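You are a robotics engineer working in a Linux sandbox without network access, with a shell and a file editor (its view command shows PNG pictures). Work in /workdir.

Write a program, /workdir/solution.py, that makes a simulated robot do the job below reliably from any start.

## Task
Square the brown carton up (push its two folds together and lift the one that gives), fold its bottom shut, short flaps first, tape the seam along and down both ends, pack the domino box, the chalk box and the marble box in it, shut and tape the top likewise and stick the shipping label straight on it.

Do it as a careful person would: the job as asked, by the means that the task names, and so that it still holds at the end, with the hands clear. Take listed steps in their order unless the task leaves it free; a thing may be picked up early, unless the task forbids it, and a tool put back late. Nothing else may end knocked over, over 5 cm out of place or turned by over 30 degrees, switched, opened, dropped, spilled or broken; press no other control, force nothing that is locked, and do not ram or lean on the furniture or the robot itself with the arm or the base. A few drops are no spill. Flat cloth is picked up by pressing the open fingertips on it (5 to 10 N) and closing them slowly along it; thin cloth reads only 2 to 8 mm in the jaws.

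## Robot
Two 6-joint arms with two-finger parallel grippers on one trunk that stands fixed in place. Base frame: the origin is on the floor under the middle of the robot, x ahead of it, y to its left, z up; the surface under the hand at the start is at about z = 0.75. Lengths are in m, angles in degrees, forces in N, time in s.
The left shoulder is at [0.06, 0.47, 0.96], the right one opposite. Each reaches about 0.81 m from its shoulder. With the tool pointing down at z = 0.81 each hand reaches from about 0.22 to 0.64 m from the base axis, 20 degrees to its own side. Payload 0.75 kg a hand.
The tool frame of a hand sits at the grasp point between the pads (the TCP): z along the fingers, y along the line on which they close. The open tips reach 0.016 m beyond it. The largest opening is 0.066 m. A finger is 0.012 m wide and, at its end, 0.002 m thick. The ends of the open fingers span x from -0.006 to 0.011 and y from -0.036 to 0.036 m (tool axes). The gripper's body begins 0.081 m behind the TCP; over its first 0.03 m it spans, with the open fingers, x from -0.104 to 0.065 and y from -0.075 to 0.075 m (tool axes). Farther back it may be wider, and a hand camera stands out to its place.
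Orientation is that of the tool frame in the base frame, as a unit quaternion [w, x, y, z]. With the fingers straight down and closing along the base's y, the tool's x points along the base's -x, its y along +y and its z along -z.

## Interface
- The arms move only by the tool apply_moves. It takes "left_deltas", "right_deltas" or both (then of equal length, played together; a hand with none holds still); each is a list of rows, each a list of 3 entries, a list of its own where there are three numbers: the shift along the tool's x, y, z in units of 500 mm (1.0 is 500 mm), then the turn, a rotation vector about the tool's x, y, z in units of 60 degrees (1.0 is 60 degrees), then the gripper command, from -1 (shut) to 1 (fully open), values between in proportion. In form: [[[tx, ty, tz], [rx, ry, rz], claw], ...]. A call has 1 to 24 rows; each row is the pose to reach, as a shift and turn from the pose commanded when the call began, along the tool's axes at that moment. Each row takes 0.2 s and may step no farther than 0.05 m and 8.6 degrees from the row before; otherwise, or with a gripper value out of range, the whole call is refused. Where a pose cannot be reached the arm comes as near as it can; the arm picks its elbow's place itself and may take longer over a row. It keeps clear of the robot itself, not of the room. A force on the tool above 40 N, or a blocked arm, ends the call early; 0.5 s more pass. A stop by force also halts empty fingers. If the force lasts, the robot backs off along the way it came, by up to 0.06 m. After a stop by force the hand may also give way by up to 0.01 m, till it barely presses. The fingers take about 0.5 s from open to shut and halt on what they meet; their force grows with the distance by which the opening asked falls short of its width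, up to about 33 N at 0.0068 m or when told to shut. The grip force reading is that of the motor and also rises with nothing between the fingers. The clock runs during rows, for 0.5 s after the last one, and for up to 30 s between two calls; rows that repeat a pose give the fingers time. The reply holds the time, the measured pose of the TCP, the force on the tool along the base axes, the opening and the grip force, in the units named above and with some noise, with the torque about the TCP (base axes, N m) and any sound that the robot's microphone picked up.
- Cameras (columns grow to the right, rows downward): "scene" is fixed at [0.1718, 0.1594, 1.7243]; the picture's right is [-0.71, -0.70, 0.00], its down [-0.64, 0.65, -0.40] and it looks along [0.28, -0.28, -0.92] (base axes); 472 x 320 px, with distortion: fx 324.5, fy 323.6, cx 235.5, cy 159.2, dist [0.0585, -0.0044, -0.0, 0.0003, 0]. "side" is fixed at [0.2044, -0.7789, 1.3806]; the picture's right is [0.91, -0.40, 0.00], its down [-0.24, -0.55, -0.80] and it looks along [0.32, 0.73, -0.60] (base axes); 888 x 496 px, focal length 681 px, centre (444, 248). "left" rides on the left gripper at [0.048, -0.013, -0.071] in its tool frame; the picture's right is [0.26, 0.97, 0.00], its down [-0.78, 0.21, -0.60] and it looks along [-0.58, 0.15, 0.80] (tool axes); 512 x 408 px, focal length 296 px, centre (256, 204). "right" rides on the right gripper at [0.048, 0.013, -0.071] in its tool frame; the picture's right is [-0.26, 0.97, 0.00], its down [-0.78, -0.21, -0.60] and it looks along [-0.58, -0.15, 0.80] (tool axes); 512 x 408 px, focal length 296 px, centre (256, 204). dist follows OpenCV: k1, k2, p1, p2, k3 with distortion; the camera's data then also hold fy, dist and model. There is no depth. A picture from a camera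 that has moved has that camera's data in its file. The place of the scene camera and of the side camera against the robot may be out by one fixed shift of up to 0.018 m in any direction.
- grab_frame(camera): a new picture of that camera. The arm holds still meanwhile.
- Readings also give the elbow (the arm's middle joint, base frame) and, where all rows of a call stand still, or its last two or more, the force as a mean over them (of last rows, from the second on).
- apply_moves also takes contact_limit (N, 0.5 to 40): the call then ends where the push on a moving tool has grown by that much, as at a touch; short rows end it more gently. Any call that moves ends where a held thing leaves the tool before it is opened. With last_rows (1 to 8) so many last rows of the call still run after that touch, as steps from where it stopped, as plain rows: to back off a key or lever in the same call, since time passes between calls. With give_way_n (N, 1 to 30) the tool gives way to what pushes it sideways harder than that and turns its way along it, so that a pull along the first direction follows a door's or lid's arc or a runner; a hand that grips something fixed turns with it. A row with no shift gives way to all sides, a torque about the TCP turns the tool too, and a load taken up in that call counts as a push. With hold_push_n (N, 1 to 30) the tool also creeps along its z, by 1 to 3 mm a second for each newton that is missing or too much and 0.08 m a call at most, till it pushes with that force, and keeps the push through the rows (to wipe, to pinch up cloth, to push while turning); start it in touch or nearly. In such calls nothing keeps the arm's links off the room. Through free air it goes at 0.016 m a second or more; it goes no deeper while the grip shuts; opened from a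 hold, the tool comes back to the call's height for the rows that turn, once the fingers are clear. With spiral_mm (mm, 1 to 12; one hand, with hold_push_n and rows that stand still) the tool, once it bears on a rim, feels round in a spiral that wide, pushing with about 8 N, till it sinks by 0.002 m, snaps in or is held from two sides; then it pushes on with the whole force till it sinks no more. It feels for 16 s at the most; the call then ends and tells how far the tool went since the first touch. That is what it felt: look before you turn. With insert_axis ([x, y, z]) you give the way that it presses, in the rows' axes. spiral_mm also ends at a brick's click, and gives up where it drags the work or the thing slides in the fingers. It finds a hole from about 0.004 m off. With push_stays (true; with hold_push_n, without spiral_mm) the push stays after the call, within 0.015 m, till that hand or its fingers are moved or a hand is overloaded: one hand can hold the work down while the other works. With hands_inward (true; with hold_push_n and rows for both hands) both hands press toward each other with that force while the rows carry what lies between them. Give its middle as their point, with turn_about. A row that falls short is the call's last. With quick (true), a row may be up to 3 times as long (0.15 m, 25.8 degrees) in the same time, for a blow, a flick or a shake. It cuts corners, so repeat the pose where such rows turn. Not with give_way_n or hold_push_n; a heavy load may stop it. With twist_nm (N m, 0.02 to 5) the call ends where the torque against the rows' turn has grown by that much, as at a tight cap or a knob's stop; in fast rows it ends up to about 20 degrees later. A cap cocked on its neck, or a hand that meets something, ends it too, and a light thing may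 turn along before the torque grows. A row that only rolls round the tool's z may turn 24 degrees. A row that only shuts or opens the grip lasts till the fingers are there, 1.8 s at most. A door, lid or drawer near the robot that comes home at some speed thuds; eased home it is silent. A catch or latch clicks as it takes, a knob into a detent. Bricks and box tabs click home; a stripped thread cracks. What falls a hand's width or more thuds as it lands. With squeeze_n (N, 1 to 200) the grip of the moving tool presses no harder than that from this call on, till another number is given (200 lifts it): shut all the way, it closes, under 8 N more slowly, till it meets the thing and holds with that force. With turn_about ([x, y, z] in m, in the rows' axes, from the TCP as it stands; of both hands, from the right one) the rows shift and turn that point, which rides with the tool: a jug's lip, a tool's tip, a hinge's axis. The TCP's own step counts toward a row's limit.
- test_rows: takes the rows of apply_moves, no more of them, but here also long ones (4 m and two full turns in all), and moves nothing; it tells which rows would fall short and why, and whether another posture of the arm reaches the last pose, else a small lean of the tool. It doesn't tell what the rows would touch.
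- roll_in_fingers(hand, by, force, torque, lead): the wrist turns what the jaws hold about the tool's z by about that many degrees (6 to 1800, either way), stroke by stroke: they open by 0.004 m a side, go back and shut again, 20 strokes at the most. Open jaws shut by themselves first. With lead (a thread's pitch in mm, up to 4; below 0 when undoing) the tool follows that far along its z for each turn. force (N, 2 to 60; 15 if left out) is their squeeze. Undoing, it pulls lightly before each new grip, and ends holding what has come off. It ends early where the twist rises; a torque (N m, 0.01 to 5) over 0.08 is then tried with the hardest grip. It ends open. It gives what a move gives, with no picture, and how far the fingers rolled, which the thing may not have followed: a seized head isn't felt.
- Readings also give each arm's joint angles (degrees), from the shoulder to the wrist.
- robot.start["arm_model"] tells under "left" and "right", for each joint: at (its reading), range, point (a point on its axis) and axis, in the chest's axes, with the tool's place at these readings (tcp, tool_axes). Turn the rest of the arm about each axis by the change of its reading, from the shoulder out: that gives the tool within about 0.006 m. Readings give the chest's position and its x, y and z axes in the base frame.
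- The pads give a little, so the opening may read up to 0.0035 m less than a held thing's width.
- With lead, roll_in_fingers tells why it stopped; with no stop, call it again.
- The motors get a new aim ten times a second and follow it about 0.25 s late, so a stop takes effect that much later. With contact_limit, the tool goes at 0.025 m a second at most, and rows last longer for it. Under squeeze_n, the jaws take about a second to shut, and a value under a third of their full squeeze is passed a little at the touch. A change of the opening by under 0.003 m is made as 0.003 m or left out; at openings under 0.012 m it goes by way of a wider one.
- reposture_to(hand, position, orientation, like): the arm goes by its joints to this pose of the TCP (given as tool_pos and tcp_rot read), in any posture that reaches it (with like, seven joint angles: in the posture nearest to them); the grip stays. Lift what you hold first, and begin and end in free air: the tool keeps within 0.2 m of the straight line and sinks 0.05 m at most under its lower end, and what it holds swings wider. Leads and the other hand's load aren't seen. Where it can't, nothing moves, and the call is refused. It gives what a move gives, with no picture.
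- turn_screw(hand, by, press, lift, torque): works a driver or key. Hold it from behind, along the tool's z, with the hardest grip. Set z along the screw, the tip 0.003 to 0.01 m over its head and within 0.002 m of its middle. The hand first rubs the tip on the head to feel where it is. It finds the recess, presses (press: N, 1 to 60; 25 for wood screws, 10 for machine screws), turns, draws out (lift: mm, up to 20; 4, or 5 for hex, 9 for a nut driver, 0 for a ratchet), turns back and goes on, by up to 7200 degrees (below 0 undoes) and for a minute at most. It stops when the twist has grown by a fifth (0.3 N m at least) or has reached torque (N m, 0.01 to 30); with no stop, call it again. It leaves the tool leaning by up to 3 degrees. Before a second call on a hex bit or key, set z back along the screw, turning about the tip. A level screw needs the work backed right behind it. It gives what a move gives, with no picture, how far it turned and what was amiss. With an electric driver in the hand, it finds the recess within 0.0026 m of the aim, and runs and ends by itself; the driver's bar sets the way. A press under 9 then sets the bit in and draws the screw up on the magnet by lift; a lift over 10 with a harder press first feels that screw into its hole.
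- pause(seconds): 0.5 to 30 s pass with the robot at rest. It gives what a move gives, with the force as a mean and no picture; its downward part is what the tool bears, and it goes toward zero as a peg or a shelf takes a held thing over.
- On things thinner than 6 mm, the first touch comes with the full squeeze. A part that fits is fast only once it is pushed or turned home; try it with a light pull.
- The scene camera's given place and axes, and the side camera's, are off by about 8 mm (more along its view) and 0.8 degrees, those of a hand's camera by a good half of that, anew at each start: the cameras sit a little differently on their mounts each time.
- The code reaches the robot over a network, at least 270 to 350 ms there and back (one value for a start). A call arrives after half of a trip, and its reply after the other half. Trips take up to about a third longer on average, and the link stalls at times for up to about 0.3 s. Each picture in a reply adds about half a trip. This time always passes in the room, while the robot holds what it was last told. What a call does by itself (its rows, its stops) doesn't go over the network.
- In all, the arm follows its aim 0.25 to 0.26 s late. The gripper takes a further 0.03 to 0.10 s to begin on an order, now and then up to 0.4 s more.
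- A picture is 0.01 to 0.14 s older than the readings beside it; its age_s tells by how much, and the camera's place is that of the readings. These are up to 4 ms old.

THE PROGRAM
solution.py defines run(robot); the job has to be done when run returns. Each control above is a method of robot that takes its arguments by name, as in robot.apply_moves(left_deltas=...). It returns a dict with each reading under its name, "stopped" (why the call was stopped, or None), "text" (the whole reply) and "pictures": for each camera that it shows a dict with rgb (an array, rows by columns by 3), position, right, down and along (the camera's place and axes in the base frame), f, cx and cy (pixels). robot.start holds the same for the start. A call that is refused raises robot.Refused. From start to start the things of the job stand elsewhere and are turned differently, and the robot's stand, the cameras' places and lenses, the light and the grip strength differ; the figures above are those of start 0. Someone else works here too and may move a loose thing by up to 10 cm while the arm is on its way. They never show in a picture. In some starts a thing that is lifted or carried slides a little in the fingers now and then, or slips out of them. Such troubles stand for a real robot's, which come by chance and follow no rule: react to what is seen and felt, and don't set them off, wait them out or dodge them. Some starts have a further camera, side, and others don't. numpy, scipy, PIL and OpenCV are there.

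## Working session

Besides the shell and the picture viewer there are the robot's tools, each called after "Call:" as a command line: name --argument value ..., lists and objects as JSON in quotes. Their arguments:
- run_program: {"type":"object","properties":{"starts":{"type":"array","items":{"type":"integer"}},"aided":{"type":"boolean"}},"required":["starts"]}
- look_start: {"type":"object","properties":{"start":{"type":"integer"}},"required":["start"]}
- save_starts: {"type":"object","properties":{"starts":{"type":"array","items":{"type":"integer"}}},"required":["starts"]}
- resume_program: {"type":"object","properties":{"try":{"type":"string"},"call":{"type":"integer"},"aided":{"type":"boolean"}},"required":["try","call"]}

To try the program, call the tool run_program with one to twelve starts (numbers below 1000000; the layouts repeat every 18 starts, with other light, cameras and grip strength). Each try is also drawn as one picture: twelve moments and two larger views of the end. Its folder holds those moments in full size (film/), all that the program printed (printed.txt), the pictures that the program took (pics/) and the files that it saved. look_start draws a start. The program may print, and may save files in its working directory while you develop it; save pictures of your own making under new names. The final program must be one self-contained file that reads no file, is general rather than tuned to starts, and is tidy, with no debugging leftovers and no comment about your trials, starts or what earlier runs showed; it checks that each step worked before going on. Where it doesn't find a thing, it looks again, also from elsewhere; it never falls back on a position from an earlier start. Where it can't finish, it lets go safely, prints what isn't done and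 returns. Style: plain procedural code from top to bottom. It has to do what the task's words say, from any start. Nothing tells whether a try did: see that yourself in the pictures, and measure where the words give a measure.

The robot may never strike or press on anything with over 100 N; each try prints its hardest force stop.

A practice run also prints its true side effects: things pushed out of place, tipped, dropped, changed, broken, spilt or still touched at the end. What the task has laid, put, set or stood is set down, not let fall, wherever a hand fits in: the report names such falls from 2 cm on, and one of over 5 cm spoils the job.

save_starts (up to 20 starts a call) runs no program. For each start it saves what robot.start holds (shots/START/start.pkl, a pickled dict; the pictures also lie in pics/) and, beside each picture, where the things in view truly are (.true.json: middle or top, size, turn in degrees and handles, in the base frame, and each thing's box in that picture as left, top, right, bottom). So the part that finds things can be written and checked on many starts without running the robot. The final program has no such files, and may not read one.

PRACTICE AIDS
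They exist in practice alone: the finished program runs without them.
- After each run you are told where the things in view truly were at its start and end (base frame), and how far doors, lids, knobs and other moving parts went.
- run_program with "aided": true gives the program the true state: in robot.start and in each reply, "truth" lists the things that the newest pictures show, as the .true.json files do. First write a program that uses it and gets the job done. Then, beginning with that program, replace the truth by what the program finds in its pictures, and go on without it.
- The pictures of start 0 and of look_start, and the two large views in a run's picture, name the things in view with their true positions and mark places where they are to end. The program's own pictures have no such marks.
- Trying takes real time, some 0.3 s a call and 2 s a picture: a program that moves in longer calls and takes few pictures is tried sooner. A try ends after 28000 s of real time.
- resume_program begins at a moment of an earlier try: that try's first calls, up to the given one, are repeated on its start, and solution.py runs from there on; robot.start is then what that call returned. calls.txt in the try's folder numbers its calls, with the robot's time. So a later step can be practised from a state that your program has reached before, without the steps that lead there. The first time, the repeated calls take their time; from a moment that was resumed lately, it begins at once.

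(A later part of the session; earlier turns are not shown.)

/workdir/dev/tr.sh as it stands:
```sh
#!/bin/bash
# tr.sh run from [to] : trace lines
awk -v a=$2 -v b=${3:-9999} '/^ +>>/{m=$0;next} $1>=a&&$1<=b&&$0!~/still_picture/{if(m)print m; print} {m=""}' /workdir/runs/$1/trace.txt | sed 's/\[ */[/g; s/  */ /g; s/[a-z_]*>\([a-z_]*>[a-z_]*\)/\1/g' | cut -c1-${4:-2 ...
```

```bash
cd /workdir; wc -l src/*.py; cp -r src dev/src_109; bash dev/tr.sh 109_start64 141 | head -80
```

```text
   377 src/a_base.py
   179 src/b_calib.py
   184 src/c_room.py
   210 src/d_vision.py
   103 src/e_things.py
   159 src/f_look.py
   231 src/g_square.py
   139 src/h_turn.py
   193 src/i_fold.py
   287 src/j_tape.py
   187 src/k_pack.py
   115 src/l_label.py
    22 src/y_job.py
    29 src/z_run.py
  2415 total
142 t=320 part>fold_left_flapfold_long_flap>approach>travel L [350 -65 1065] e[-1 0 2] F[2 0 3] g0.0 | C[400 -161 876] y-22.3 up[0 -90 0] th91 lbo=100 rbo=101
143 t=321 part>fold_left_flapfold_long_flap>set_on L [351 -65 1033] e[0 -1 2] F[0 -2 2] g0.0 | C[400 -161 876] y-22.3 up[0 -90 0] th91 lbo=100 rbo=100
144 t=323 part>fold_left_flapfold_long_flap>set_on L [351 -65 1025] e[0 -1 2] F[2 -2 2] g0.0 | C[400 -161 876] y-22.3 up[0 -90 0] th91 lbo=100 rbo=100
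145 t=324 part>fold_left_flapfold_long_flap>set_on L [350 -64 1020] e[-1 0 -3] F[2 -1 6] g0.0 | C[400 -161 876] y-22.3 up[0 -90 0] th91 lbo=99 rbo=100
146 t=327 part>fold_left_flapfold_long_flap>sweep L [336 -104 1010] e[2 2 0] F[-3 7 8] g0.0 | C[400 -163 876] y-21.8 up[0 -90 0] th90 fbo=31 lbo=99 rbo=100
147 t=330 part>fold_left_flap>sweep L [324 -126 993] e[-2 -1 4] F[-3 2 10] g0.0 R [387 -167 923] e[-3 4 0] F[6 10 1] g65.8 | C[395 -173 876] y-24.9 up[0 -90 0] th92 babo=-6 bat=5 fbo=50 ft=-3 lbo=99 rbo=100
148 t=332 part>fold_left_flap R [385 -173 939] e[-5 2 -9] F[0 5 -10] g66.1 | C[397 -178 881] y-27.2 up[2 -88 0] th92 babo=-6 bat=2 fbo=51 lbo=92 rbo=89
149 t=334 part>fold_left_flap R [403 -183 998] e[-1 0 -1] F[0 1 -5] g66.1 | C[405 -175 886] y-24.9 up[6 -84 0] th92 fbo=54 lbo=86 rbo=89
150 t=335 part>fold_left_flap R [429 -199 1055] e[-2 -3 -3] F[-8 -4 -3] g66.1 | C[405 -174 886] y-24.9 up[6 -84 0] th92 fbo=55 lbo=86 rbo=89
151 t=337 part>fold_left_flap>sweep L [321 -139 951] e[0 0 -2] F[1 0 5] g0.0 | C[403 -175 885] y-27.9 up[5 -85 0] th92 fbo=85 ft=4 lbo=89 rbo=90
152 t=341 part>gfold_right_flap>pressapproach>travel R [475 -156 995] e[-1 0 -1] F[-10 -9 -4] g0.0 | C[403 -175 885] y-27.9 up[5 -85 0] th92 fbo=85 ft=4 lbo=89 rbo=90
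153 t=342 part>gfold_right_flap>press>set_on R [475 -156 963] e[0 0 4] F[12 8 3] g0.0 | C[403 -175 884] y-28.0 up[4 -86 0] th92 fbo=85 ft=3 lbo=89 rbo=90
154 t=343 part>gfold_right_flap>press>set_on R [476 -157 951] e[0 -1 0] F[3 2 7] g0.0 | C[399 -174 876] y-28.6 up[0 -90 0] th92 fbo=86 lbo=89 rbo=90
155 t=345 part>gfold_right_flap>press>set_on R [476 -157 949] e[0 -1 -2] F[-7 -6 12] g0.0 | C[399 -174 876] y-28.6 up[0 -90 0] th92 fbo=90 lbo=90 rbo=90
156 t=347 part>gfold_right_flap>lift_off L [318 -137 999] e[-3 1 1] F[-1 0 -4] g0.0 | C[399 -174 876] y-28.6 up[0 -90 0] th92 fbo=90 lbo=90 rbo=90
157 t=350 part>gfold_right_flap>pressapproach>travel L [370 -111 997] e[-2 2 0] F[-7 10 -1] g0.0 | C[399 -174 876] y-28.7 up[0 -90 0] th92 fbo=90 lbo=90 rbo=90
158 t=351 part>gfold_right_flap>press>set_on L [372 -111 962] e[0 1 2] F[1 -2 2] g0.0 | C[399 -174 876] y-28.7 up[0 -90 0] th92 fbo=90 lbo=90 rbo=90
159 t=353 part>gfold_right_flap>press>set_on L [373 -112 954] e[0 1 2] F[2 -2 2] g0.0 | C[399 -174 876] y-28.7 up[0 -90 0] th92 fbo=90 lbo=90 rbo=90
160 t=354 part>gfold_right_flap>press>set_on L [372 -111 950] e[0 1 -2] F[2 -3 19] g0.0 | C[399 -174 876] y-28.7 up[0 -90 0] th92 fbo=90 lbo=90 rbo=90
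161 t=357 part>gfold_right_flap>lift_off R [474 -154 996] e[-1 2 0] F[-11 -8 -4] g0.0 | C[399 -174 876] y-28.6 up[0 -90 0] th92 fbo=90 lbo=90 rbo=90
162 t=363 part>gfold_right_flap>fold_long_flapapproach>travel R [422 -238 1071] e[4 9 8] F[6 1 -2] g0.0 | C[399 -174 876] y-28.6 up[0 -90 0] th92 fbo=90 lbo=90 rbo=90
163 t=364 part>gfold_right_flap>fold_long_flapapproach>travel R [418 -247 1062] e[1 0 -1] F[7 0 -2] g0.0 | C[399 -174 876] y-28.6 up[0 -90 0] th92 fbo=90 lbo=90 rbo=90
164 t=365 part>gfold_right_flap>fold_long_flap>set_on R [418 -248 1033] e[0 -1 2] F[1 0 3] g0.0 | C[399 -174 876] y-28.6 up[0 -90 0] th92 fbo=90 lbo=90 rbo=90
165 t=367 part>gfold_right_flap>fold_long_flap>set_on R [418 -246 1024] e[0 0 1] F[1 -1 2] g0.0 | C[399 -174 876] y-28.6 up[0 -90 0] th92 fbo=90 lbo=90 rbo=90
166 t=368 part>gfold_right_flap>fold_long_flap>set_on R [418 -247 1024] e[0 0 1] F[0 1 10] g0.0 | C[399 -174 876] y-28.6 up[0 -90 0] th92 fbo=90 lbo=90 rbo=90
167 t=373 part>gfold_right_flap>fold_long_flap>sweep R [449 -174 949] e[1 -2 -3] F[2 -1 8] g0.0 | C[395 -181 876] y-28.7 up[0 -90 0] th92 babo=77 fbo=90 ft=-4 lbo=90 rbo=90
168 t=376 part>gfold_right_flap>lift_off L [372 -111 999] e[0 1 1] F[-1 0 -4] g0.0 | C[395 -180 876] y-28.6 up[0 -90 0] th92 babo=77 bat=6 fbo=90 ft=-4 lbo=90 rbo=90
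169 t=379 part>gfold_right_flap>hold_seampress>approach>travel L [334 -128 998] e[-1 2 0] F[-4 11 -2] g60.0 | C[396 -180 876] y-28.5 up[0 -90 0] th92 babo=77 bat=6 fbo=90 ft=-4 lbo=90 rbo=90
170 t=380 part>gfold_right_flap>hold_seampress>set_on L [335 -131 964] e[0 0 4] F[0 -4 4] g60.0 | C[396 -180 876] y-28.6 up[0 -90 0] th92 babo=77 fbo=90 ft=-3 lbo=90 rbo=90
171 t=381 part>gfold_right_flap>hold_seampress>set_on L [334 -133 961] e[-1 -2 8] F[1 -4 6] g60.0 | C[398 -176 876] y-28.6 up[0 -90 0] th92 babo=78 fbo=90 lbo=90 rbo=90
172 t=383 part>gfold_right_flap>hold_seampress>set_on L [334 -129 950] e[-1 2 -2] F[3 -6 19] g60.0 | C[399 -174 876] y-28.6 up[0 -90 0] th92 babo=90 fbo=90 lbo=90 rbo=90
173 t=385 part>gfold_right_flap>lift_off R [447 -170 996] e[-1 1 -1] F[1 0 -4] g0.0 | C[399 -173 876] y-28.6 up[0 -90 0] th92 babo=90 fbo=90 ft=2 lbo=90 rbo=90
```

```bash
cd /workdir; cat src/i_fold.py
```

```text
# ---------------------------------------------------------------- folding the flaps

FLANK = np.array([0.0075, 0, TIP])      # the lower edge of the fingertips of a leaning hand


def seam():
    """The upright carton's middle, the way along its seam toward the robot, and the way across it to the left."""
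    x = S['things']['carton']
    return x[:3], -heading(x[YAW]), heading(x[YAW] + 90)


def outward(k):
    return heading(S['things']['carton'][YAW] + (180, 0, 90, -90)[k - NEAR])


def on_flap(k, angle, far, off=0.002):
    """The point `far` from the fold of a flap that stands at `angle`, and `off` outside its middle plane."""
    out = outward(k)
    hinge = seam()[0] + (out * (WIDE + CARD / 2) + Z * HIGH if k >= LEFT else out * (LONG + CARD / 2) + Z * (HIGH - CARD))
    return hinge + (Z * cosd(angle) - out * sind(angle)) * far + (out * cosd(angle) + Z * sind(angle)) * off


def leaning(near, left):
    """The direction of fingers whose hand leans by these angles toward the carton's near end and to its left."""
    _, t, w = seam()
    return unit(-t * np.tan(np.radians(near)) - w * np.tan(np.radians(left)) - Z)


def note_flaps(**angles):
    for k, name in enumerate(('near', 'far', 'left', 'right'), NEAR):
        S['things']['carton'][k] = angles.get(name, S['things']['carton'][k])


def on_short_flaps(angle, left=0, sense=1):
    """The lower finger of the left hand on the near flap, and the far finger of the right hand on the far flap.

    They bear with their pads, for the carton would slip off the bare fingers and fall flat again."""
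    _, t, w = seam()
    push = {k: -(outward(k) * cosd(angle) + Z * sind(angle)) * 3 * ramp(angle, 0, 30) for k in (NEAR, FAR)}
    width = np.interp(angle, (55, 85), (0.036, 0.012))
    near = placed(on_flap(NEAR, angle, 0.056 - 0.016 * ramp(angle, 50, 100)) + w * 0.018, axes_zy(leaning(46, left), Z * sense),
                  (0.0025, -sense * (width / 2 + 0.002 * ramp(angle, 40, 60)), TIP))
    far = placed(on_flap(FAR, angle, 0.056) + w * 0.018, axes_zy(leaning(-8 - 12 * ramp(angle, 20, 90), -15), t), (0.0025, -0.033, TIP))
    return dict(left=(*near, claw(width), push[NEAR]), right=(*far, 1.0, push[FAR]))


def astride(near, left, up, force=0.0):
    """The open right hand with the tip of its near finger at this place over the middle of the carton's top."""
    middle, t, w = seam()
    point = middle + t * near + w * left + Z * (HIGH + up)
    return (*placed(point, axes_zy(leaning(-20, -15), t), (0.0025, 0.034, TIP)), 1.0, -Z * force)


def on_edge(k, angle, near, azimuth, lean, force):
    """A shut hand that bears down on the edge of a long flap with the flank of its fingers, from that flap's side.

    The fingers do not slip there, whereas the carton would slide away from a push on the flap's face."""
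    t = seam()[1]
    R = axes_zx(-(outward(k) * cosd(azimuth) + t * sind(azimuth)) * sind(lean) - Z * cosd(lean), -Z)
    return (*placed(on_flap(k, angle, FLAP) + t * near, R, FLANK + [0.0066, 0, -0.022]), -1.0, force)


def on_long_flap(k, angle, azimuth):
    """The left hand folding the left flap, or the right hand folding the right one till its tips are on the left one."""
    force = -np.interp(angle, (-25, 0), (2.5, 5)) * (Z + outward(k) * 0.3 * ramp(angle, 70, 45))
    if k == LEFT:
        return on_edge(k, angle, 0.087, azimuth, 90 - 14 * ramp(angle, 45, 70), force)
    return on_edge(k, angle, -0.045, azimuth, 90 - 33 * ramp(angle, 30, 78), force - Z * 3 * ramp(angle, 72, 84))


def pressing(near, left, R, width=0.0):
    """A hand with these axes that presses on the carton's top at this place from its middle."""
    middle, t, w = seam()
    return (*placed(middle + t * near + w * left + Z * (HIGH + 0.002), R, FLANK), claw(width), -Z * 12)


def from_left(azimuths, leans):
    """Axes of the left hand leaning to the left, and turned by an azimuth toward the carton's near end."""
    _, t, w = seam()
    return [axes_zx(-(w * cosd(a) + t * sind(a)) * sind(lean) - Z * cosd(lean), -Z) for a, lean in product(azimuths, leans)]


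def check_bearing(hand):
    """A hand that presses on the carton sinks far if it has missed it, and stays high if something is in the way."""
    check(abs(pose(hand)[0][2] - aim(hand)[0][2]) < 0.008, f'the {hand} hand does not bear on the carton as it should')


def set_on(hand, target):
    """Lower a hand from above on to what it is to press, and press."""
    move(**{hand: shifted(target, Z * 0.008)}, step=0.02)
    move(**{hand: target[:3]}, step=0.004)
    move(**{hand: target}, hold=2)
    check_bearing(hand)


def press(hand, targets):
    """Bring a hand over the target that suits it best and press there."""
    set_on(hand, approach(hand, targets, lambda target: [shifted(target, Z * 0.045), target]))


def lift_off(hand, by=Z * 0.045):
    """Ease a hand's push and take it away."""
    follow(**{hand: between(aim(hand), shifted(aim(hand), Z * 0.012), 4) + between(shifted(aim(hand), Z * 0.012), shifted(aim(hand), by), 4)})


def fold_short_flaps():
    """Fold both short flaps in, and keep them down with the right hand."""
    first = min(-15, *S['things']['carton'][NEAR:LEFT] - 12)
    approach('right', [0], lambda _: [shifted(on_short_flaps(first)['right'], Z * 0.04), astride(0.047, 0.01, 0)])
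    how = approach('left', list(product((0, 12, 24), (1, -1))), lambda how: [
        shifted(on_short_flaps(first, *how)['left'], Z * 0.04 + seam()[1] * 0.035), *(on_short_flaps(a, *how)['left'] for a in (50, 100))])
    move(**on_short_flaps(first, *how), step=0.02)
    sweep(lambda angle: on_short_flaps(angle, *how), first, 100, 4.5, hold=1)
    for _ in range(3):
        if pose('left')[0][2] > aim('left')[0][2] + 0.004:
            shift('left', 0 * Z, S['left']['push'] - Z * 2, hold=2)
    move(right=astride(0.03, 0.014, 0.0025, 3), step=0.005)
    move(right=astride(0.047, 0.01, -0.0145, 5.5), step=0.005, hold=1)
    note_flaps(near=90, far=90)
    shift('left', Z * 0.09 + seam()[1] * 0.07)


def fold_long_flap(hand, k, azimuths, goal):
    """Set a hand on a long flap and fold it to an angle. Gives the function for that hand's further poses."""
    first = S['things']['carton'][k]
    azimuth = approach(hand, azimuths, lambda azimuth: [shifted(on_long_flap(k, first, azimuth), Z * 0.04)]
                       + [on_long_flap(k, angle, azimuth) for angle in (first, 45, 70, 85)])

    def poses_at(angle):
        return {hand: on_long_flap(k, angle, azimuth)}

    set_on(hand, poses_at(first)[hand])
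    sweep(poses_at, first, goal, 4, hold=1)
    return poses_at


def hold_seam():
    """Press on both long flaps with the left hand, near the carton's near end."""
    press('left', [pressing(0.07, 0.003, R, 0.06) for R in from_left((68, 61, 54), (45, 35, 55))])


def fold_left_flap():
    """Fold the left flap over the short ones, which the right hand holds down for as long as it has room."""
    poses_at = fold_long_flap('left', LEFT, (33, 20, 8), 36)
    sweep(lambda a: dict(poses_at(a), right=astride(0.047, 0.01 - 0.022 * ramp(a, 36, 54), -0.0145, 5.5)), 36, 58, 3, hold=1)
    move(right=astride(0.045, -0.016, 0.01), step=0.006)
    move(right=astride(0.03, -0.018, 0.06), step=0.012)
    move(right=astride(0, -0.02, 0.12))
    sweep(poses_at, 58, 86, 4, hold=1)


def fold_right_flap():
    """Fold the right flap beside the left one. The hands take turns in holding them down."""
    press('right', [pressing(-0.055, 0.035, axes_zy(leaning(-6, left), seam()[2])) for left in (0, -8)])
    lift_off('left')
    press('left', [pressing(0.045, 0.03, R) for R in from_left((25, 12, 38), (48, 40))])
    lift_off('right')
    fold_long_flap('right', RIGHT, (0, -15, 15), 84)
    check_bearing('right')
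    note_flaps(right=90)
    lift_off('left')
    hold_seam()
    lift_off('right')


def fold_flaps():
    """Fold what is still open of the carton's upper end, short flaps first, till the left hand holds it all down."""
    left, right = S['things']['carton'][LEFT:RIGHT + 1]
    if min(left, right) > 45:
        hold_seam()
        return note_flaps(left=90, right=90)
    if left > 45:
        fold_long_flap('left', LEFT, (33, 20, 8), 86)
    else:
        fold_short_flaps()
        fold_left_flap()
    check_bearing('left')
    note_flaps(left=90)
    fold_right_flap()


def shut_flaps():
    """Fold the carton's upper end shut. Where a flap is missed or jams, see how they all stand and go on from there."""
    for tries in range(4):
        try:
            return fold_flaps()
        except Failed:
            for hand in HANDS:
                lift_off(hand, Z * 0.07 if S[hand]['push'].any() else Z * 0.012)
            check(tries < 3, 'the flaps do not fold shut')
            see_carton(flaps=(NEAR, FAR, LEFT, RIGHT), shear=True, end_on=True)
```

```bash
cd /workdir; diff dev/src_106/i_fold.py src/i_fold.py; bash dev/tr.sh 107_start64 141 156; cat dev/tr.sh; cat dev/e74.py | tail -20
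```

```text
144,149c144,149
< def fold_long_flaps():
<     """Fold the left flap and then the right one over the short ones. The hands take turns in holding them down."""
<     w = seam()[2]
<     poses_at = fold_long_flap('left', LEFT, (33, 20, 8), 42)
<     move(right=astride(0.045, 0.002, 0.01), step=0.006)
<     move(right=astride(0.03, -0.004, 0.06), step=0.012)
---
> def fold_left_flap():
>     """Fold the left flap over the short ones, which the right hand holds down for as long as it has room."""
>     poses_at = fold_long_flap('left', LEFT, (33, 20, 8), 36)
>     sweep(lambda a: dict(poses_at(a), right=astride(0.047, 0.01 - 0.022 * ramp(a, 36, 54), -0.0145, 5.5)), 36, 58, 3, hold=1)
>     move(right=astride(0.045, -0.016, 0.01), step=0.006)
>     move(right=astride(0.03, -0.018, 0.06), step=0.012)
151,154c151,156
<     sweep(poses_at, 42, 86, 4, hold=1)
<     check_bearing('left')
<     note_flaps(left=90)
<     press('right', [pressing(-0.055, 0.035, axes_zy(leaning(-6, left), w)) for left in (0, -8)])
---
>     sweep(poses_at, 58, 86, 4, hold=1)
> 
> 
> def fold_right_flap():
>     """Fold the right flap beside the left one. The hands take turns in holding them down."""
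>     press('right', [pressing(-0.055, 0.035, axes_zy(leaning(-6, left), seam()[2])) for left in (0, -8)])
163a166,193
> 
> 
> def fold_flaps():
>     """Fold what is still open of the carton's upper end, short flaps first, till the left hand holds it all down."""
>     left, right = S['things']['carton'][LEFT:RIGHT + 1]
>     if min(left, right) > 45:
>         hold_seam()
>         return note_flaps(left=90, right=90)
>     if left > 45:
>         fold_long_flap('left', LEFT, (33, 20, 8), 86)
>     else:
>         fold_short_flaps()
>         fold_left_flap()
>     check_bearing('left')
>     note_flaps(left=90)
>     fold_right_flap()
> 
> 
> def shut_flaps():
>     """Fold the carton's upper end shut. Where a flap is missed or jams, see how they all stand and go on from there."""
>     for tries in range(4):
>         try:
>             return fold_flaps()
>         except Failed:
>             for hand in HANDS:
>                 lift_off(hand, Z * 0.07 if S[hand]['push'].any() else Z * 0.012)
>             check(tries < 3, 'the flaps do not fold shut')
>             see_carton(flaps=(NEAR, FAR, LEFT, RIGHT), shear=True, end_on=True)
141 t=315 close_bottom>gclose_end>gfold_short_flaps>shift L [270 -93 1033] e[-2 1 1] F[3 -12 2] g11.3 | C[399 -161 876] y-22.3 up[0 -90 0] th91 lbo=101 rbo=101
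142 t=320 close_bottom>gclose_end>gfold_long_flaps>fold_long_flapapproach>travel L [350 -64 1064] e[-1 0 1] F[1 -1 2] g0.0 | C[400 -161 876] y-22.3 up[0 -90 0] th91 lbo=100 rbo=100
143 t=321 close_bottom>gclose_end>gfold_long_flaps>fold_long_flap>set_on L [351 -65 1033] e[1 -1 2] F[1 -1 2] g0.0 | C[400 -161 876] y-22.3 up[0 -90 0] th91 lbo=100 rbo=100
144 t=323 close_bottom>gclose_end>gfold_long_flaps>fold_long_flap>set_on L [351 -65 1025] e[0 0 2] F[2 -2 2] g0.0 | C[400 -161 876] y-22.3 up[0 -90 0] th91 lbo=100 rbo=100
145 t=324 close_bottom>gclose_end>gfold_long_flaps>fold_long_flap>set_on L [351 -64 1020] e[0 0 -3] F[3 -2 6] g0.0 | C[400 -161 876] y-22.3 up[0 -90 0] th91 lbo=99 rbo=100
146 t=328 close_bottom>gclose_end>gfold_long_flaps>fold_long_flap>sweep L [333 -110 1005] e[2 2 0] F[-3 6 7] g0.0 | C[400 -163 876] y-21.8 up[0 -90 0] th90 fbo=37 lbo=99 rbo=100
147 t=329 close_bottom>gclose_end>g>fold_long_flaps R [397 -158 949] e[0 0 1] F[0 0 -4] g66.1 | C[399 -164 876] y-21.8 up[0 -90 0] th90 fbo=38 lbo=86 rbo=86
148 t=331 close_bottom>gclose_end>g>fold_long_flaps R [409 -170 998] e[0 -1 0] F[0 1 -4] g66.1 | C[399 -164 876] y-21.8 up[0 -90 0] th90 fbo=38 lbo=86 rbo=86
149 t=332 close_bottom>gclose_end>g>fold_long_flaps R [429 -196 1058] e[-2 0 -1] F[-8 -4 -4] g66.1 | C[399 -164 876] y-21.8 up[0 -90 0] th90 fbo=39 lbo=86 rbo=86
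150 t=336 close_bottom>gclose_end>gfold_long_flaps>sweep L [321 -139 969] e[1 0 16] F[-4 7 16] g0.0 | C[398 -166 876] y-22.4 up[0 -90 0] th90 bat=5 fbo=70 ft=-2 lbo=88 rbo=88
151 t=338 let_go>lift_off L [320 -139 1014] e[-1 0 0] F[-1 2 -4] g0.0 | C[394 -174 876] y-20.1 up[0 -90 0] th90 fbo=35 lbo=85 rbo=85
152 t=344 park>travel L [279 368 1008] e[1 -1 2] F[5 -2 3] g0.0 | C[394 -174 876] y-20.1 up[0 -90 0] th90 fbo=35 lbo=85 rbo=85
153 t=347 park>travel R [279 -367 1005] e[1 1 -1] F[4 2 2] g66.1 | C[394 -174 876] y-20.1 up[0 -90 0] th90 fbo=35 lbo=85 rbo=85
#!/bin/bash
# tr.sh run from [to] : trace lines
awk -v a=$2 -v b=${3:-9999} '/^ +>>/{m=$0;next} $1>=a&&$1<=b&&$0!~/still_picture/{if(m)print m; print} {m=""}' /workdir/runs/$1/trace.txt | sed 's/\[ */[/g; s/  */ /g; s/[a-z_]*>\([a-z_]*>[a-z_]*\)/\1/g' | cut -c1-${4:-210}
    return l and (np.round(A(t,w,Z)@(l['centre']-m)*1000),l['yaw'],l['tilt'],l['foot_top_z'],ctext()[:30])
for n in 'survey square_up stand_on_flaps fold_short_flaps fold_right_flap take_gun put_gun_back close_end turn_over pack stand_carton'.split(): marked(n)
logged('see_gun',lambda *a:'%s piv %.1f %s'%(np.round(S['right']['point']*1000,1),np.degrees(np.arcsin(S['right']['held'][1][2,0])),gtext()))
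logged('start_tape',lambda r:'%s %s'%(r,gtext())); logged('tape_shown',lambda r,*a:np.round(r*100).astype(int).tolist() if np.isfinite(r).all() else np.round(r,2))
logged('taped',lambda r:r); logged('open_carton',cstate); logged('folds_give',lambda r,x,plan,most:(r,plan[1],most)); logged('overbend',cstate); logged('see_label',lambda r,*a:(r,lab()))
logged('still_there',lambda r,*a:None if r else a[0]); logged('set_box',lambda r,*a:a[:2])
def stages(first=0):
    for name,step in STEPS[first:]:
        globals()[step.__name__]()
    for h in HANDS: park(h)
    print('DONE')
logged('push_clear',lambda r,n:(S['things'][n],DBG['now'].get(n,{}).get('centre')))
logged('slide_flat',lambda r,g:'%s %s'%(np.round(g[:4],3),cstate()))
logged('roll_tape',lambda r,a,b,p:'%s %s %s %s'%(np.round(A(*b[:2])*1000),r is not None and round(norm(r),1),S['heard'],gtext()))
logged('see_roller',lambda r:'%s %s'%(np.round(S['roller'],3),gtext()))
def run(robot):
    resume(robot,'107_start64','fold_short_flaps1'); DBG['quiet']=True
    def part():
        fold_left_flap(); check_bearing('left'); note_flaps(left=90); fold_right_flap()
    guarded(part)
```

```bash
cd /workdir; cat src/a_base.py
```

```text
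from itertools import groupby, product

import cv2
import numpy as np
from scipy.sparse.csgraph import dijkstra
from scipy.spatial.distance import cdist
from scipy.spatial.transform import Rotation

HANDS = ('left', 'right')
X, Y, Z = np.eye(3)
S = {}          # what is known: the robot, its last readings, its calibration, the things


class Failed(Exception):
    """A step of the job that could not be done."""


def check(condition, complaint):
    if not condition:
        raise Failed(complaint)


# ---------------------------------------------------------------- geometry

def sind(a):
    return np.sin(np.radians(a))


def cosd(a):
    return np.cos(np.radians(a))


def norm(v):
    return float(np.linalg.norm(v))


def unit(v):
    return np.asarray(v, float) / norm(v)


def ramp(x, a, b):
    """Goes from 0 at a to 1 at b."""
    return np.clip((x - a) / (b - a), 0, 1)


def wrap(a, period=360):
    return (a + period / 2) % period - period / 2


def heading(a):
    return np.array([cosd(a), sind(a), 0.0])


def yaw_of(v):
    return float(np.degrees(np.arctan2(v[1], v[0])))


def turn(degrees):
    """Rotation matrix of a rotation vector in degrees."""
    return cv2.Rodrigues(np.radians(np.array(degrees, float)))[0]


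def turn_of(R):
    return np.degrees(Rotation.from_matrix(R).as_rotvec())


def axes_zy(z, y):
    """Tool axes with the fingers along z, closing as near along y as can be."""
    z = unit(z)
    y = unit(y - z * np.dot(y, z))
    return np.column_stack([np.cross(y, z), y, z])


def axes_zx(z, x):
    z = unit(z)
    x = unit(x - z * np.dot(x, z))
    return np.column_stack([x, np.cross(z, x), z])


def placed(point, R, offset):
    """The tool pose that brings the tool's point `offset` to `point`."""
    return point - R @ np.asarray(offset, float), R


def shifted(target, by):
    """A pose with its grip, shifted and without any push."""
    return (target[0] + by, *target[1:3])


def backed(target, far, width=0.04):
    """A pose drawn back along the fingers, with these open."""
    return target[0] - target[1][:, 2] * far, target[1], claw(width)


# ---------------------------------------------------------------- the arms

LIMITS = np.array([[-175, 175], [-104, 70], [2, 178], [-175, 175], [-105, 126], [-175, 175]], float)
STIFFNESS = np.array([3.7, 3.7, 3.7, 0.9, 1.7, 0.18])      # N m for a degree
UPPER, FORE, HAND, BEND = 0.30594, 0.3, 0.1997, 11.31
SIDE = {'left': -1, 'right': 1}
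OTHER = {'left': 'right', 'right': 'left'}
TIP = 0.016


def about_z(a):
    c, s = cosd(a), sind(a)
    return np.array([[c, -s, 0], [s, c, 0], [0, 0, 1.0]])


def about_y(a):
    c, s = cosd(a), sind(a)
    return np.array([[c, 0, s], [0, 1.0, 0], [-s, 0, c]])


def shoulder(hand):
    return np.array([0.06, -SIDE[hand] * 0.47, 0.96])


def links(hand, q):
    """Elbow, wrist, TCP and tool axes at the joint angles q."""
    s = SIDE[hand]
    A = about_z(s * q[0])
    B = A @ about_y(q[1] + q[2])
    R = B @ about_z(s * q[3]) @ about_y(q[4]) @ about_z(s * q[5])
    elbow = shoulder(hand) + A @ about_y(q[1] + BEND)[:, 2] * UPPER
    wrist = elbow + B[:, 2] * FORE
    return elbow, wrist, wrist + R[:, 2] * HAND, R


def forward(hand, q):
    return links(hand, q)[2:]


def inverse(hand, p, R, near=None, margin=0.0):
    """Joint angles for a tool pose, in the posture nearest to `near`; None if there are none."""
    s = SIDE[hand]
    d = p - R[:, 2] * HAND - shoulder(hand)
    reach = norm(d)
    if not 0.1 < reach < UPPER + FORE - 0.002 - margin * 0.002:
        return None
    azimuth = yaw_of(d)
    down = np.degrees(np.arccos(d[2] / reach))
    q2 = down - BEND - np.degrees(np.arccos((UPPER ** 2 + reach ** 2 - FORE ** 2) / (2 * UPPER * reach)))
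    pitch = down + np.degrees(np.arccos((FORE ** 2 + reach ** 2 - UPPER ** 2) / (2 * FORE * reach)))
    W = (about_z(azimuth) @ about_y(pitch)).T @ R
    found = []
    for f in (1, -1):
        q = np.array([s * azimuth, q2, pitch - q2, s * yaw_of(f * W[:, 2]),
                      f * np.degrees(np.arccos(np.clip(W[2, 2], -1, 1))), s * yaw_of([-f * W[2, 0], f * W[2, 1]])])
        if (q >= LIMITS[:, 0] + margin).all() and (q <= LIMITS[:, 1] - margin).all():
            found.append(q)
    near = np.array([30, 0, 90, 0, 90, 0]) if near is None else near
    return min(found, key=lambda q: np.abs(q - near).sum()) if found else None


def read_pose(hand):
    w, x, y, z = S['read'][hand + '_tcp_rot']
    return np.array(S['read'][hand + '_tool_pos']), Rotation.from_quat([x, y, z, w]).as_matrix()


def read_joints(hand):
    coarse = np.delete(S['read'][hand + '_joint angles'], 2)
    fine = inverse(hand, *read_pose(hand), near=coarse)
    return coarse if fine is None or np.abs(fine - coarse).max() > 0.5 else fine


def joints(hand):
    """The true joint angles: the readings plus their calibrated offsets."""
    return read_joints(hand) + S[hand]['offset']


def pose(hand):
    return forward(hand, joints(hand))


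def aim(hand):
    """What the hand was last told: position, axes, grip and push."""
    return (*forward(hand, S[hand]['aim']), S[hand]['grip'], S[hand]['push'])


def gap(hand):
    return S['read'][hand + '_finger_gap']


def claw(width):
    return float(np.clip(2 * width / 0.066 - 1, -1, 1))


def call(name, **arguments):
    reply = getattr(S['robot'], name)(**arguments)
    if 'time' in reply:
        S['read'] = reply
        S['heard'] += ''.join(line for line in reply['text'].split('\n') if line.startswith('heard'))
    return reply


def trailing(hand, q, way):
    """How far the soft joints stay behind their command when they move in the senses `way`."""
    elbow, wrist, tcp, _ = links(hand, q)
    out = heading(SIDE[hand] * q[0])
    load = 9.81 * np.dot(0.85 * elbow + 0.99 * wrist + 0.36 * tcp - 2.2 * shoulder(hand), out)
    friction = np.array([0.17, 0.1 + 0.16 * load, 0.32, 0.23, 0.29, 0.23]) * S[hand]['friction']
    return friction * way + np.array([0, -0.06 - 0.17 * load, -0.5, 0.05, 0.12, 0])


def yielding(hand, q, forces):
    """How far the soft joints give way where the hand exerts forces: a list of (force, its point in tool axes)."""
    elbow, wrist, tcp, R = links(hand, q)
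    s = SIDE[hand]
    across, fore = about_z(s * q[0])[:, 1], unit(wrist - elbow)
    axes = np.array([s * Z, across, across, s * fore, turn(fore * s * q[3]) @ across, s * R[:, 2]])
    origins = np.array([shoulder(hand), shoulder(hand), elbow, wrist, wrist, wrist])
    return sum((axes * np.cross(tcp + R @ point - origins, force)).sum(1) for force, point in forces) / STIFFNESS


def reposture(hand, q, command):
    """Have the robot take an arm to the joint angles q, at which its tool reads as `command`."""
    call('reposture_to', hand=hand, position=command[0].tolist(), like=np.insert(q - S[hand]['offset'], 2, 0).tolist(),
         orientation=np.roll(Rotation.from_matrix(command[1]).as_quat(), 1).tolist())
    S[hand].update(command=command, aim=q, way=np.zeros(6), push=np.zeros(3))


def sync(hand):
    """Command the pose where the arm stands, so that the commanded pose is known exactly."""
    try:
        reposture(hand, joints(hand), read_pose(hand))
    except S['robot'].Refused:
        S[hand].update(command=read_pose(hand), aim=joints(hand), way=np.zeros(6), push=np.zeros(3))


def rows_of(hand, commands):
    p0, R0 = S[hand]['command']
    return [[(R0.T @ (p - p0) / 0.5).tolist(), (turn_of(R0.T @ R) / 60).tolist(), float(g)] for p, R, g in commands]


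def empty(hand):
    """Note that a hand holds nothing and pushes with its fingertips."""
    S[hand].update(point=np.array([0, 0, TIP]), weight=(np.zeros(3), np.zeros(3)), load=None)


def idle(hand):
    return S[hand]['load'] is None and not S[hand]['push'].any()


def play(tracks, **options):
    """Run lists of (true joint angles, grip, push) for one or both arms. False if the robot stopped early."""
    commands = {hand: [] for hand in tracks}
    last = {hand: S[hand]['command'] for hand in tracks}
    for hand in tracks:
        S[hand]['aim'] = joints(hand)
    for k in range(max(len(track) for track in tracks.values())):
        goal, parts = {}, 1
        for hand, track in tracks.items():
            q, grip, push = track[min(k, len(track) - 1)]
            arm = S[hand]
            arm['way'] = np.clip(arm['way'] + (q - arm['aim']) / 0.25, -1, 1)
            arm.update(aim=q, grip=grip, push=push)
            given = yielding(hand, q, [(push, arm['point']), arm['weight']])
            p, R = forward(hand, q - arm['offset'] + trailing(hand, q, arm['way']) + given)
            goal[hand] = p, turn_of(last[hand][1].T @ R)
            parts = max(parts, int(norm(p - last[hand][0]) / 0.049) + 1, int(norm(goal[hand][1]) / 8.4) + 1)
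        for hand, (p, spin) in goal.items():
            p0, R0 = last[hand]
            commands[hand] += [(p0 + (p - p0) * i / parts, R0 @ turn(spin * i / parts), S[hand]['grip'])
                               for i in range(1, parts + 1)]
            last[hand] = commands[hand][-1][:2]
    for k in range(0, len(commands[hand]), 24):
        reply = call('apply_moves', **{h + '_deltas': rows_of(h, c[k:k + 24]) for h, c in commands.items()}, **options)
        for hand in tracks:
            S[hand]['command'] = commands[hand][k:k + 24][-1][:2]
        if reply['stopped'] or 'out of reach' in reply['text']:
            pressing = {h: [(S[h]['aim'], S[h]['grip'], S[h]['push'])] for h in HANDS if h not in tracks and S[h]['push'].any()}
            for hand in HANDS:
                sync(hand)
            if pressing:
                play(pressing)
            return False
    return True


def track_of(hand, poses):
    """Joint angles, grip and push along a list of (position, axes[, grip[, push]])."""
    q, grip, track = S[hand]['aim'], S[hand]['grip'], []
    for target in poses:
        q, before = inverse(hand, target[0], target[1], near=q), q
        if q is None or (track and np.abs(q - before).max() > 60):
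            raise Failed(f'the {hand} hand cannot reach {np.round(target[0], 3)}')
        grip = target[2] if len(target) > 2 else grip
        track.append((q, grip, target[3] if len(target) > 3 else np.zeros(3)))
    return track


def follow(hold=0, left=None, right=None, **options):
    """Move along lists of poses, one for each row."""
    lists = {hand: poses for hand, poses in zip(HANDS, (left, right)) if poses}
    return play({hand: track_of(hand, poses + poses[-1:] * hold) for hand, poses in lists.items()}, **options)


def between(a, b, count):
    """Poses from a to b. The grip is b's from the first; a push grows or fades on the way."""
    spin = turn_of(a[1].T @ b[1])
    pushes = [end[3] if len(end) > 3 else np.zeros(3) for end in (a, b)]
    return [(a[0] + (b[0] - a[0]) * f, a[1] @ turn(spin * f), *b[2:3],
             *([pushes[0] + (pushes[1] - pushes[0]) * f] if len(b) > 2 else [])) for f in np.arange(1, count + 1) / count]


def rows_needed(a, b, step):
    return int(max(norm(b[0] - a[0]) / step, norm(turn_of(a[1].T @ b[1])) / min(7, step * 250))) + 1


def move(left=None, right=None, step=0.035, **options):
    """Move one or both tools in a straight line to (position, axes[, grip])."""
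    goals = {hand: goal for hand, goal in zip(HANDS, (left, right)) if goal is not None}
    count = max(rows_needed(aim(hand), goal, step) for hand, goal in goals.items())
    return follow(**{hand: between(aim(hand), goal, count) for hand, goal in goals.items()}, **options)


def shift(hand, by, push=None, **options):
    p, R, grip, _ = aim(hand)
    return move(**{hand: (p + by, R, grip, np.zeros(3) if push is None else push)}, **options)


def sweep(poses_at, a, b, step, **options):
    """Move along the poses that a function gives by hand, for values from a to b."""
    poses = [poses_at(value) for value in np.linspace(a, b, int(abs(b - a) / step + 0.99) + 1)[1:]]
    return follow(**{hand: [both[hand] for both in poses] for hand in poses[0]}, **options)


def move_exactly(step=0.004, **goals):
    """Move to poses in free air and make up for what the arms fall short. Gives that extra way by hand."""
    extra = {hand: np.zeros(3) for hand in goals}
    for _ in range(3):
        move(**{hand: shifted(goal, extra[hand]) for hand, goal in goals.items()}, step=step, hold=1)
        misses = {hand: goal[0] - pose(hand)[0] for hand, goal in goals.items()}
        if max(map(norm, misses.values())) < 0.0012:
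            break
        extra = {hand: np.clip(extra[hand] + 0.7 * misses[hand], -0.006, 0.006) for hand in goals}
    return extra


def set_grip(hand, grip, hold=2, **options):
    return play({hand: [(S[hand]['aim'], grip, S[hand]['push'])] * (1 + hold)}, **options)


def joint_track(hand, way, grip, step):
    """Rows that lead by the joints through a list of joint angles."""
    track, grip = [], S[hand]['grip'] if grip is None else grip
    for a, b in zip([S[hand]['aim'], *way], way):
        poses = [forward(hand, q) for q in np.linspace(a, b, 11)]
        count = 10 * max(max(norm(m[0] - n[0]) / step, norm(turn_of(m[1].T @ n[1])) / (190 * step))
                         for m, n in zip(poses, poses[1:]))
        count = int(max(count, np.abs(b - a).max() / 12)) + 1
        track += [(q, grip, np.zeros(3)) for q in np.linspace(a, b, count + 1)[1:]]
    return track


def swing_joints(hand, way, grip=None, step=0.04):
    """Move by the joints through a list of joint angles. Rows cannot turn the wrist over, so the robot does that."""
    for flipped, part in groupby(way, lambda q: q[4] < 0):
        part = list(part)
        if flipped != (S[hand]['aim'][4] < 0):
            try:
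                reposture(hand, part[0], forward(hand, part[0] - S[hand]['offset']))
            except S['robot'].Refused:
                return False
        if not play({hand: joint_track(hand, part, grip, step)}):
            return False
    return True


def carry(hand, poses):
    """Move along poses with something in the hand, going on after a stop. False if it has been lost."""
    for _ in range(3):
        if follow(**{hand: poses}, hold=1) or gap(hand) < 0.001:
            break
        poses = poses[int(np.argmin([rows_needed(aim(hand), target, 0.004) for target in poses])):]
    return gap(hand) >= 0.001
```

```bash
cd /workdir; for r in runs/10[5-8]_*; do echo $r; grep -h 'fold_long_flaps' $r/trace.txt | grep -v 'press\|lift_off\|approach\|set_on' | sed 's/\[ */[/g; s/  */ /g; s/[a-z_]*>\([a-z_]*>[a-z_]*\)/\1/g' | awk '{s=$0; sub(/.*\| /,"",s); sub(/C\[[^]]*\] /,"",s); sub(/up\[[^]]*\] /,"",s); printf "   %s %s\n",$1,s}' | awk 'NR%6==1||NR%6==4||NR%6==5' | cut -c1-110; done | head -120
```

```text
runs/105_start53
runs/106_start53
runs/107_start62
   183 y-21.9 th90 fbo=40 lbo=101 rbo=103
   186 y-22.2 th90 fbo=41 lbo=86 rbo=86
   187 y-22.5 th90 fbo=86 lbo=89 rbo=89
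   508 y-21.2 th90 babo=90 bat=-32 fbo=90 ft=30 lbo=90 lt=100 rbo=90 rt=100
   511 y-21.2 th90 babo=90 bat=-32 fbo=90 ft=31 lbo=90 lt=84 rt=85
   512 y-24.6 th90 babo=90 bat=-32 fbo=90 ft=84 lbo=90 lt=89 rt=89
   530 y-30.0 th90 bat=80 fbo=90 ft=90 lbo=90 lt=90 rbo=90 rt=90
runs/107_start63
   191 y-22.8 th91 fbo=42 lbo=102 rbo=102
   194 y-23.5 th91 fbo=43 lbo=85 rbo=88
   195 y-23.5 th92 fbo=87 lbo=89 rbo=90
   502 y-21.9 th91 babo=90 bat=-32 fbo=90 ft=45 lbo=90 lt=103 rbo=90 rt=104
   505 y-21.9 th91 babo=90 bat=-32 fbo=90 ft=46 lbo=90 lt=85 rt=88
   506 y-21.9 th91 babo=90 bat=-32 fbo=90 ft=88 lbo=90 lt=90 rt=90
   524 y-21.9 th91 bat=83 fbo=90 ft=90 lbo=90 lt=90 rbo=90 rt=90
runs/107_start64
   146 y-21.8 th90 fbo=37 lbo=99 rbo=100
   149 y-21.8 th90 fbo=39 lbo=86 rbo=86
   150 y-22.4 th90 bat=5 fbo=70 ft=-2 lbo=88 rbo=88
runs/107_start65
   146 y-23.1 th88 babo=42 lbo=100 rbo=102
   149 y-23.4 th89 babo=43 lbo=85 rbo=88
   150 y-23.4 th88 babo=87 lbo=89 rbo=90
   441 y-21.6 th88 babo=90 bat=42 fbo=90 ft=-32 lbo=90 lt=102 rbo=90 rt=101
   444 y-21.6 th88 babo=90 bat=43 fbo=90 ft=-32 lt=84 rbo=90 rt=88
   445 y-21.6 th88 babo=90 bat=86 fbo=90 ft=-32 lbo=90 lt=89 rbo=90 rt=90
   463 y-21.6 th88 babo=90 bat=90 ft=84 lbo=90 lt=90 rbo=90 rt=90
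runs/107_start71
runs/107_start77
   157 y-24.0 th88 babo=39 lbo=105 rbo=105
   160 y-24.4 th89 babo=41 lbo=85 rbo=87
   161 y-24.8 th89 babo=87 lbo=89 rbo=90
   451 y-22.7 th89 babo=90 bat=40 fbo=90 ft=-33 lbo=90 lt=101 rbo=90 rt=101
   454 y-22.7 th89 babo=90 bat=41 fbo=90 ft=-33 lt=85 rbo=90 rt=88
   455 y-22.7 th89 babo=90 bat=87 fbo=90 ft=-33 lbo=90 lt=89 rbo=90 rt=90
   473 y-27.5 th89 babo=90 bat=90 ft=79 lbo=90 lt=90 rbo=90 rt=90
runs/107_start82
runs/107_start85
   132 y-23.2 th88 babo=41 lbo=101 rbo=102
   135 y-24.1 th89 babo=44 lbo=85 rbo=87
   136 y-24.8 th89 babo=89 bat=3 lbo=90 rbo=90
   452 y-22.5 th89 babo=90 bat=-57 fbo=90 ft=-30 lbo=90 lt=102 rbo=90 rt=101
   455 y-22.5 th89 babo=90 bat=-56 fbo=90 ft=-30 lt=61 rbo=90 rt=61
   456 y-22.5 th89 babo=90 bat=-61 fbo=90 ft=-30 lbo=90 lt=61 rbo=90 rt=90
runs/108_start66grep: runs/108_start66/trace.txt: No such file or directory
```

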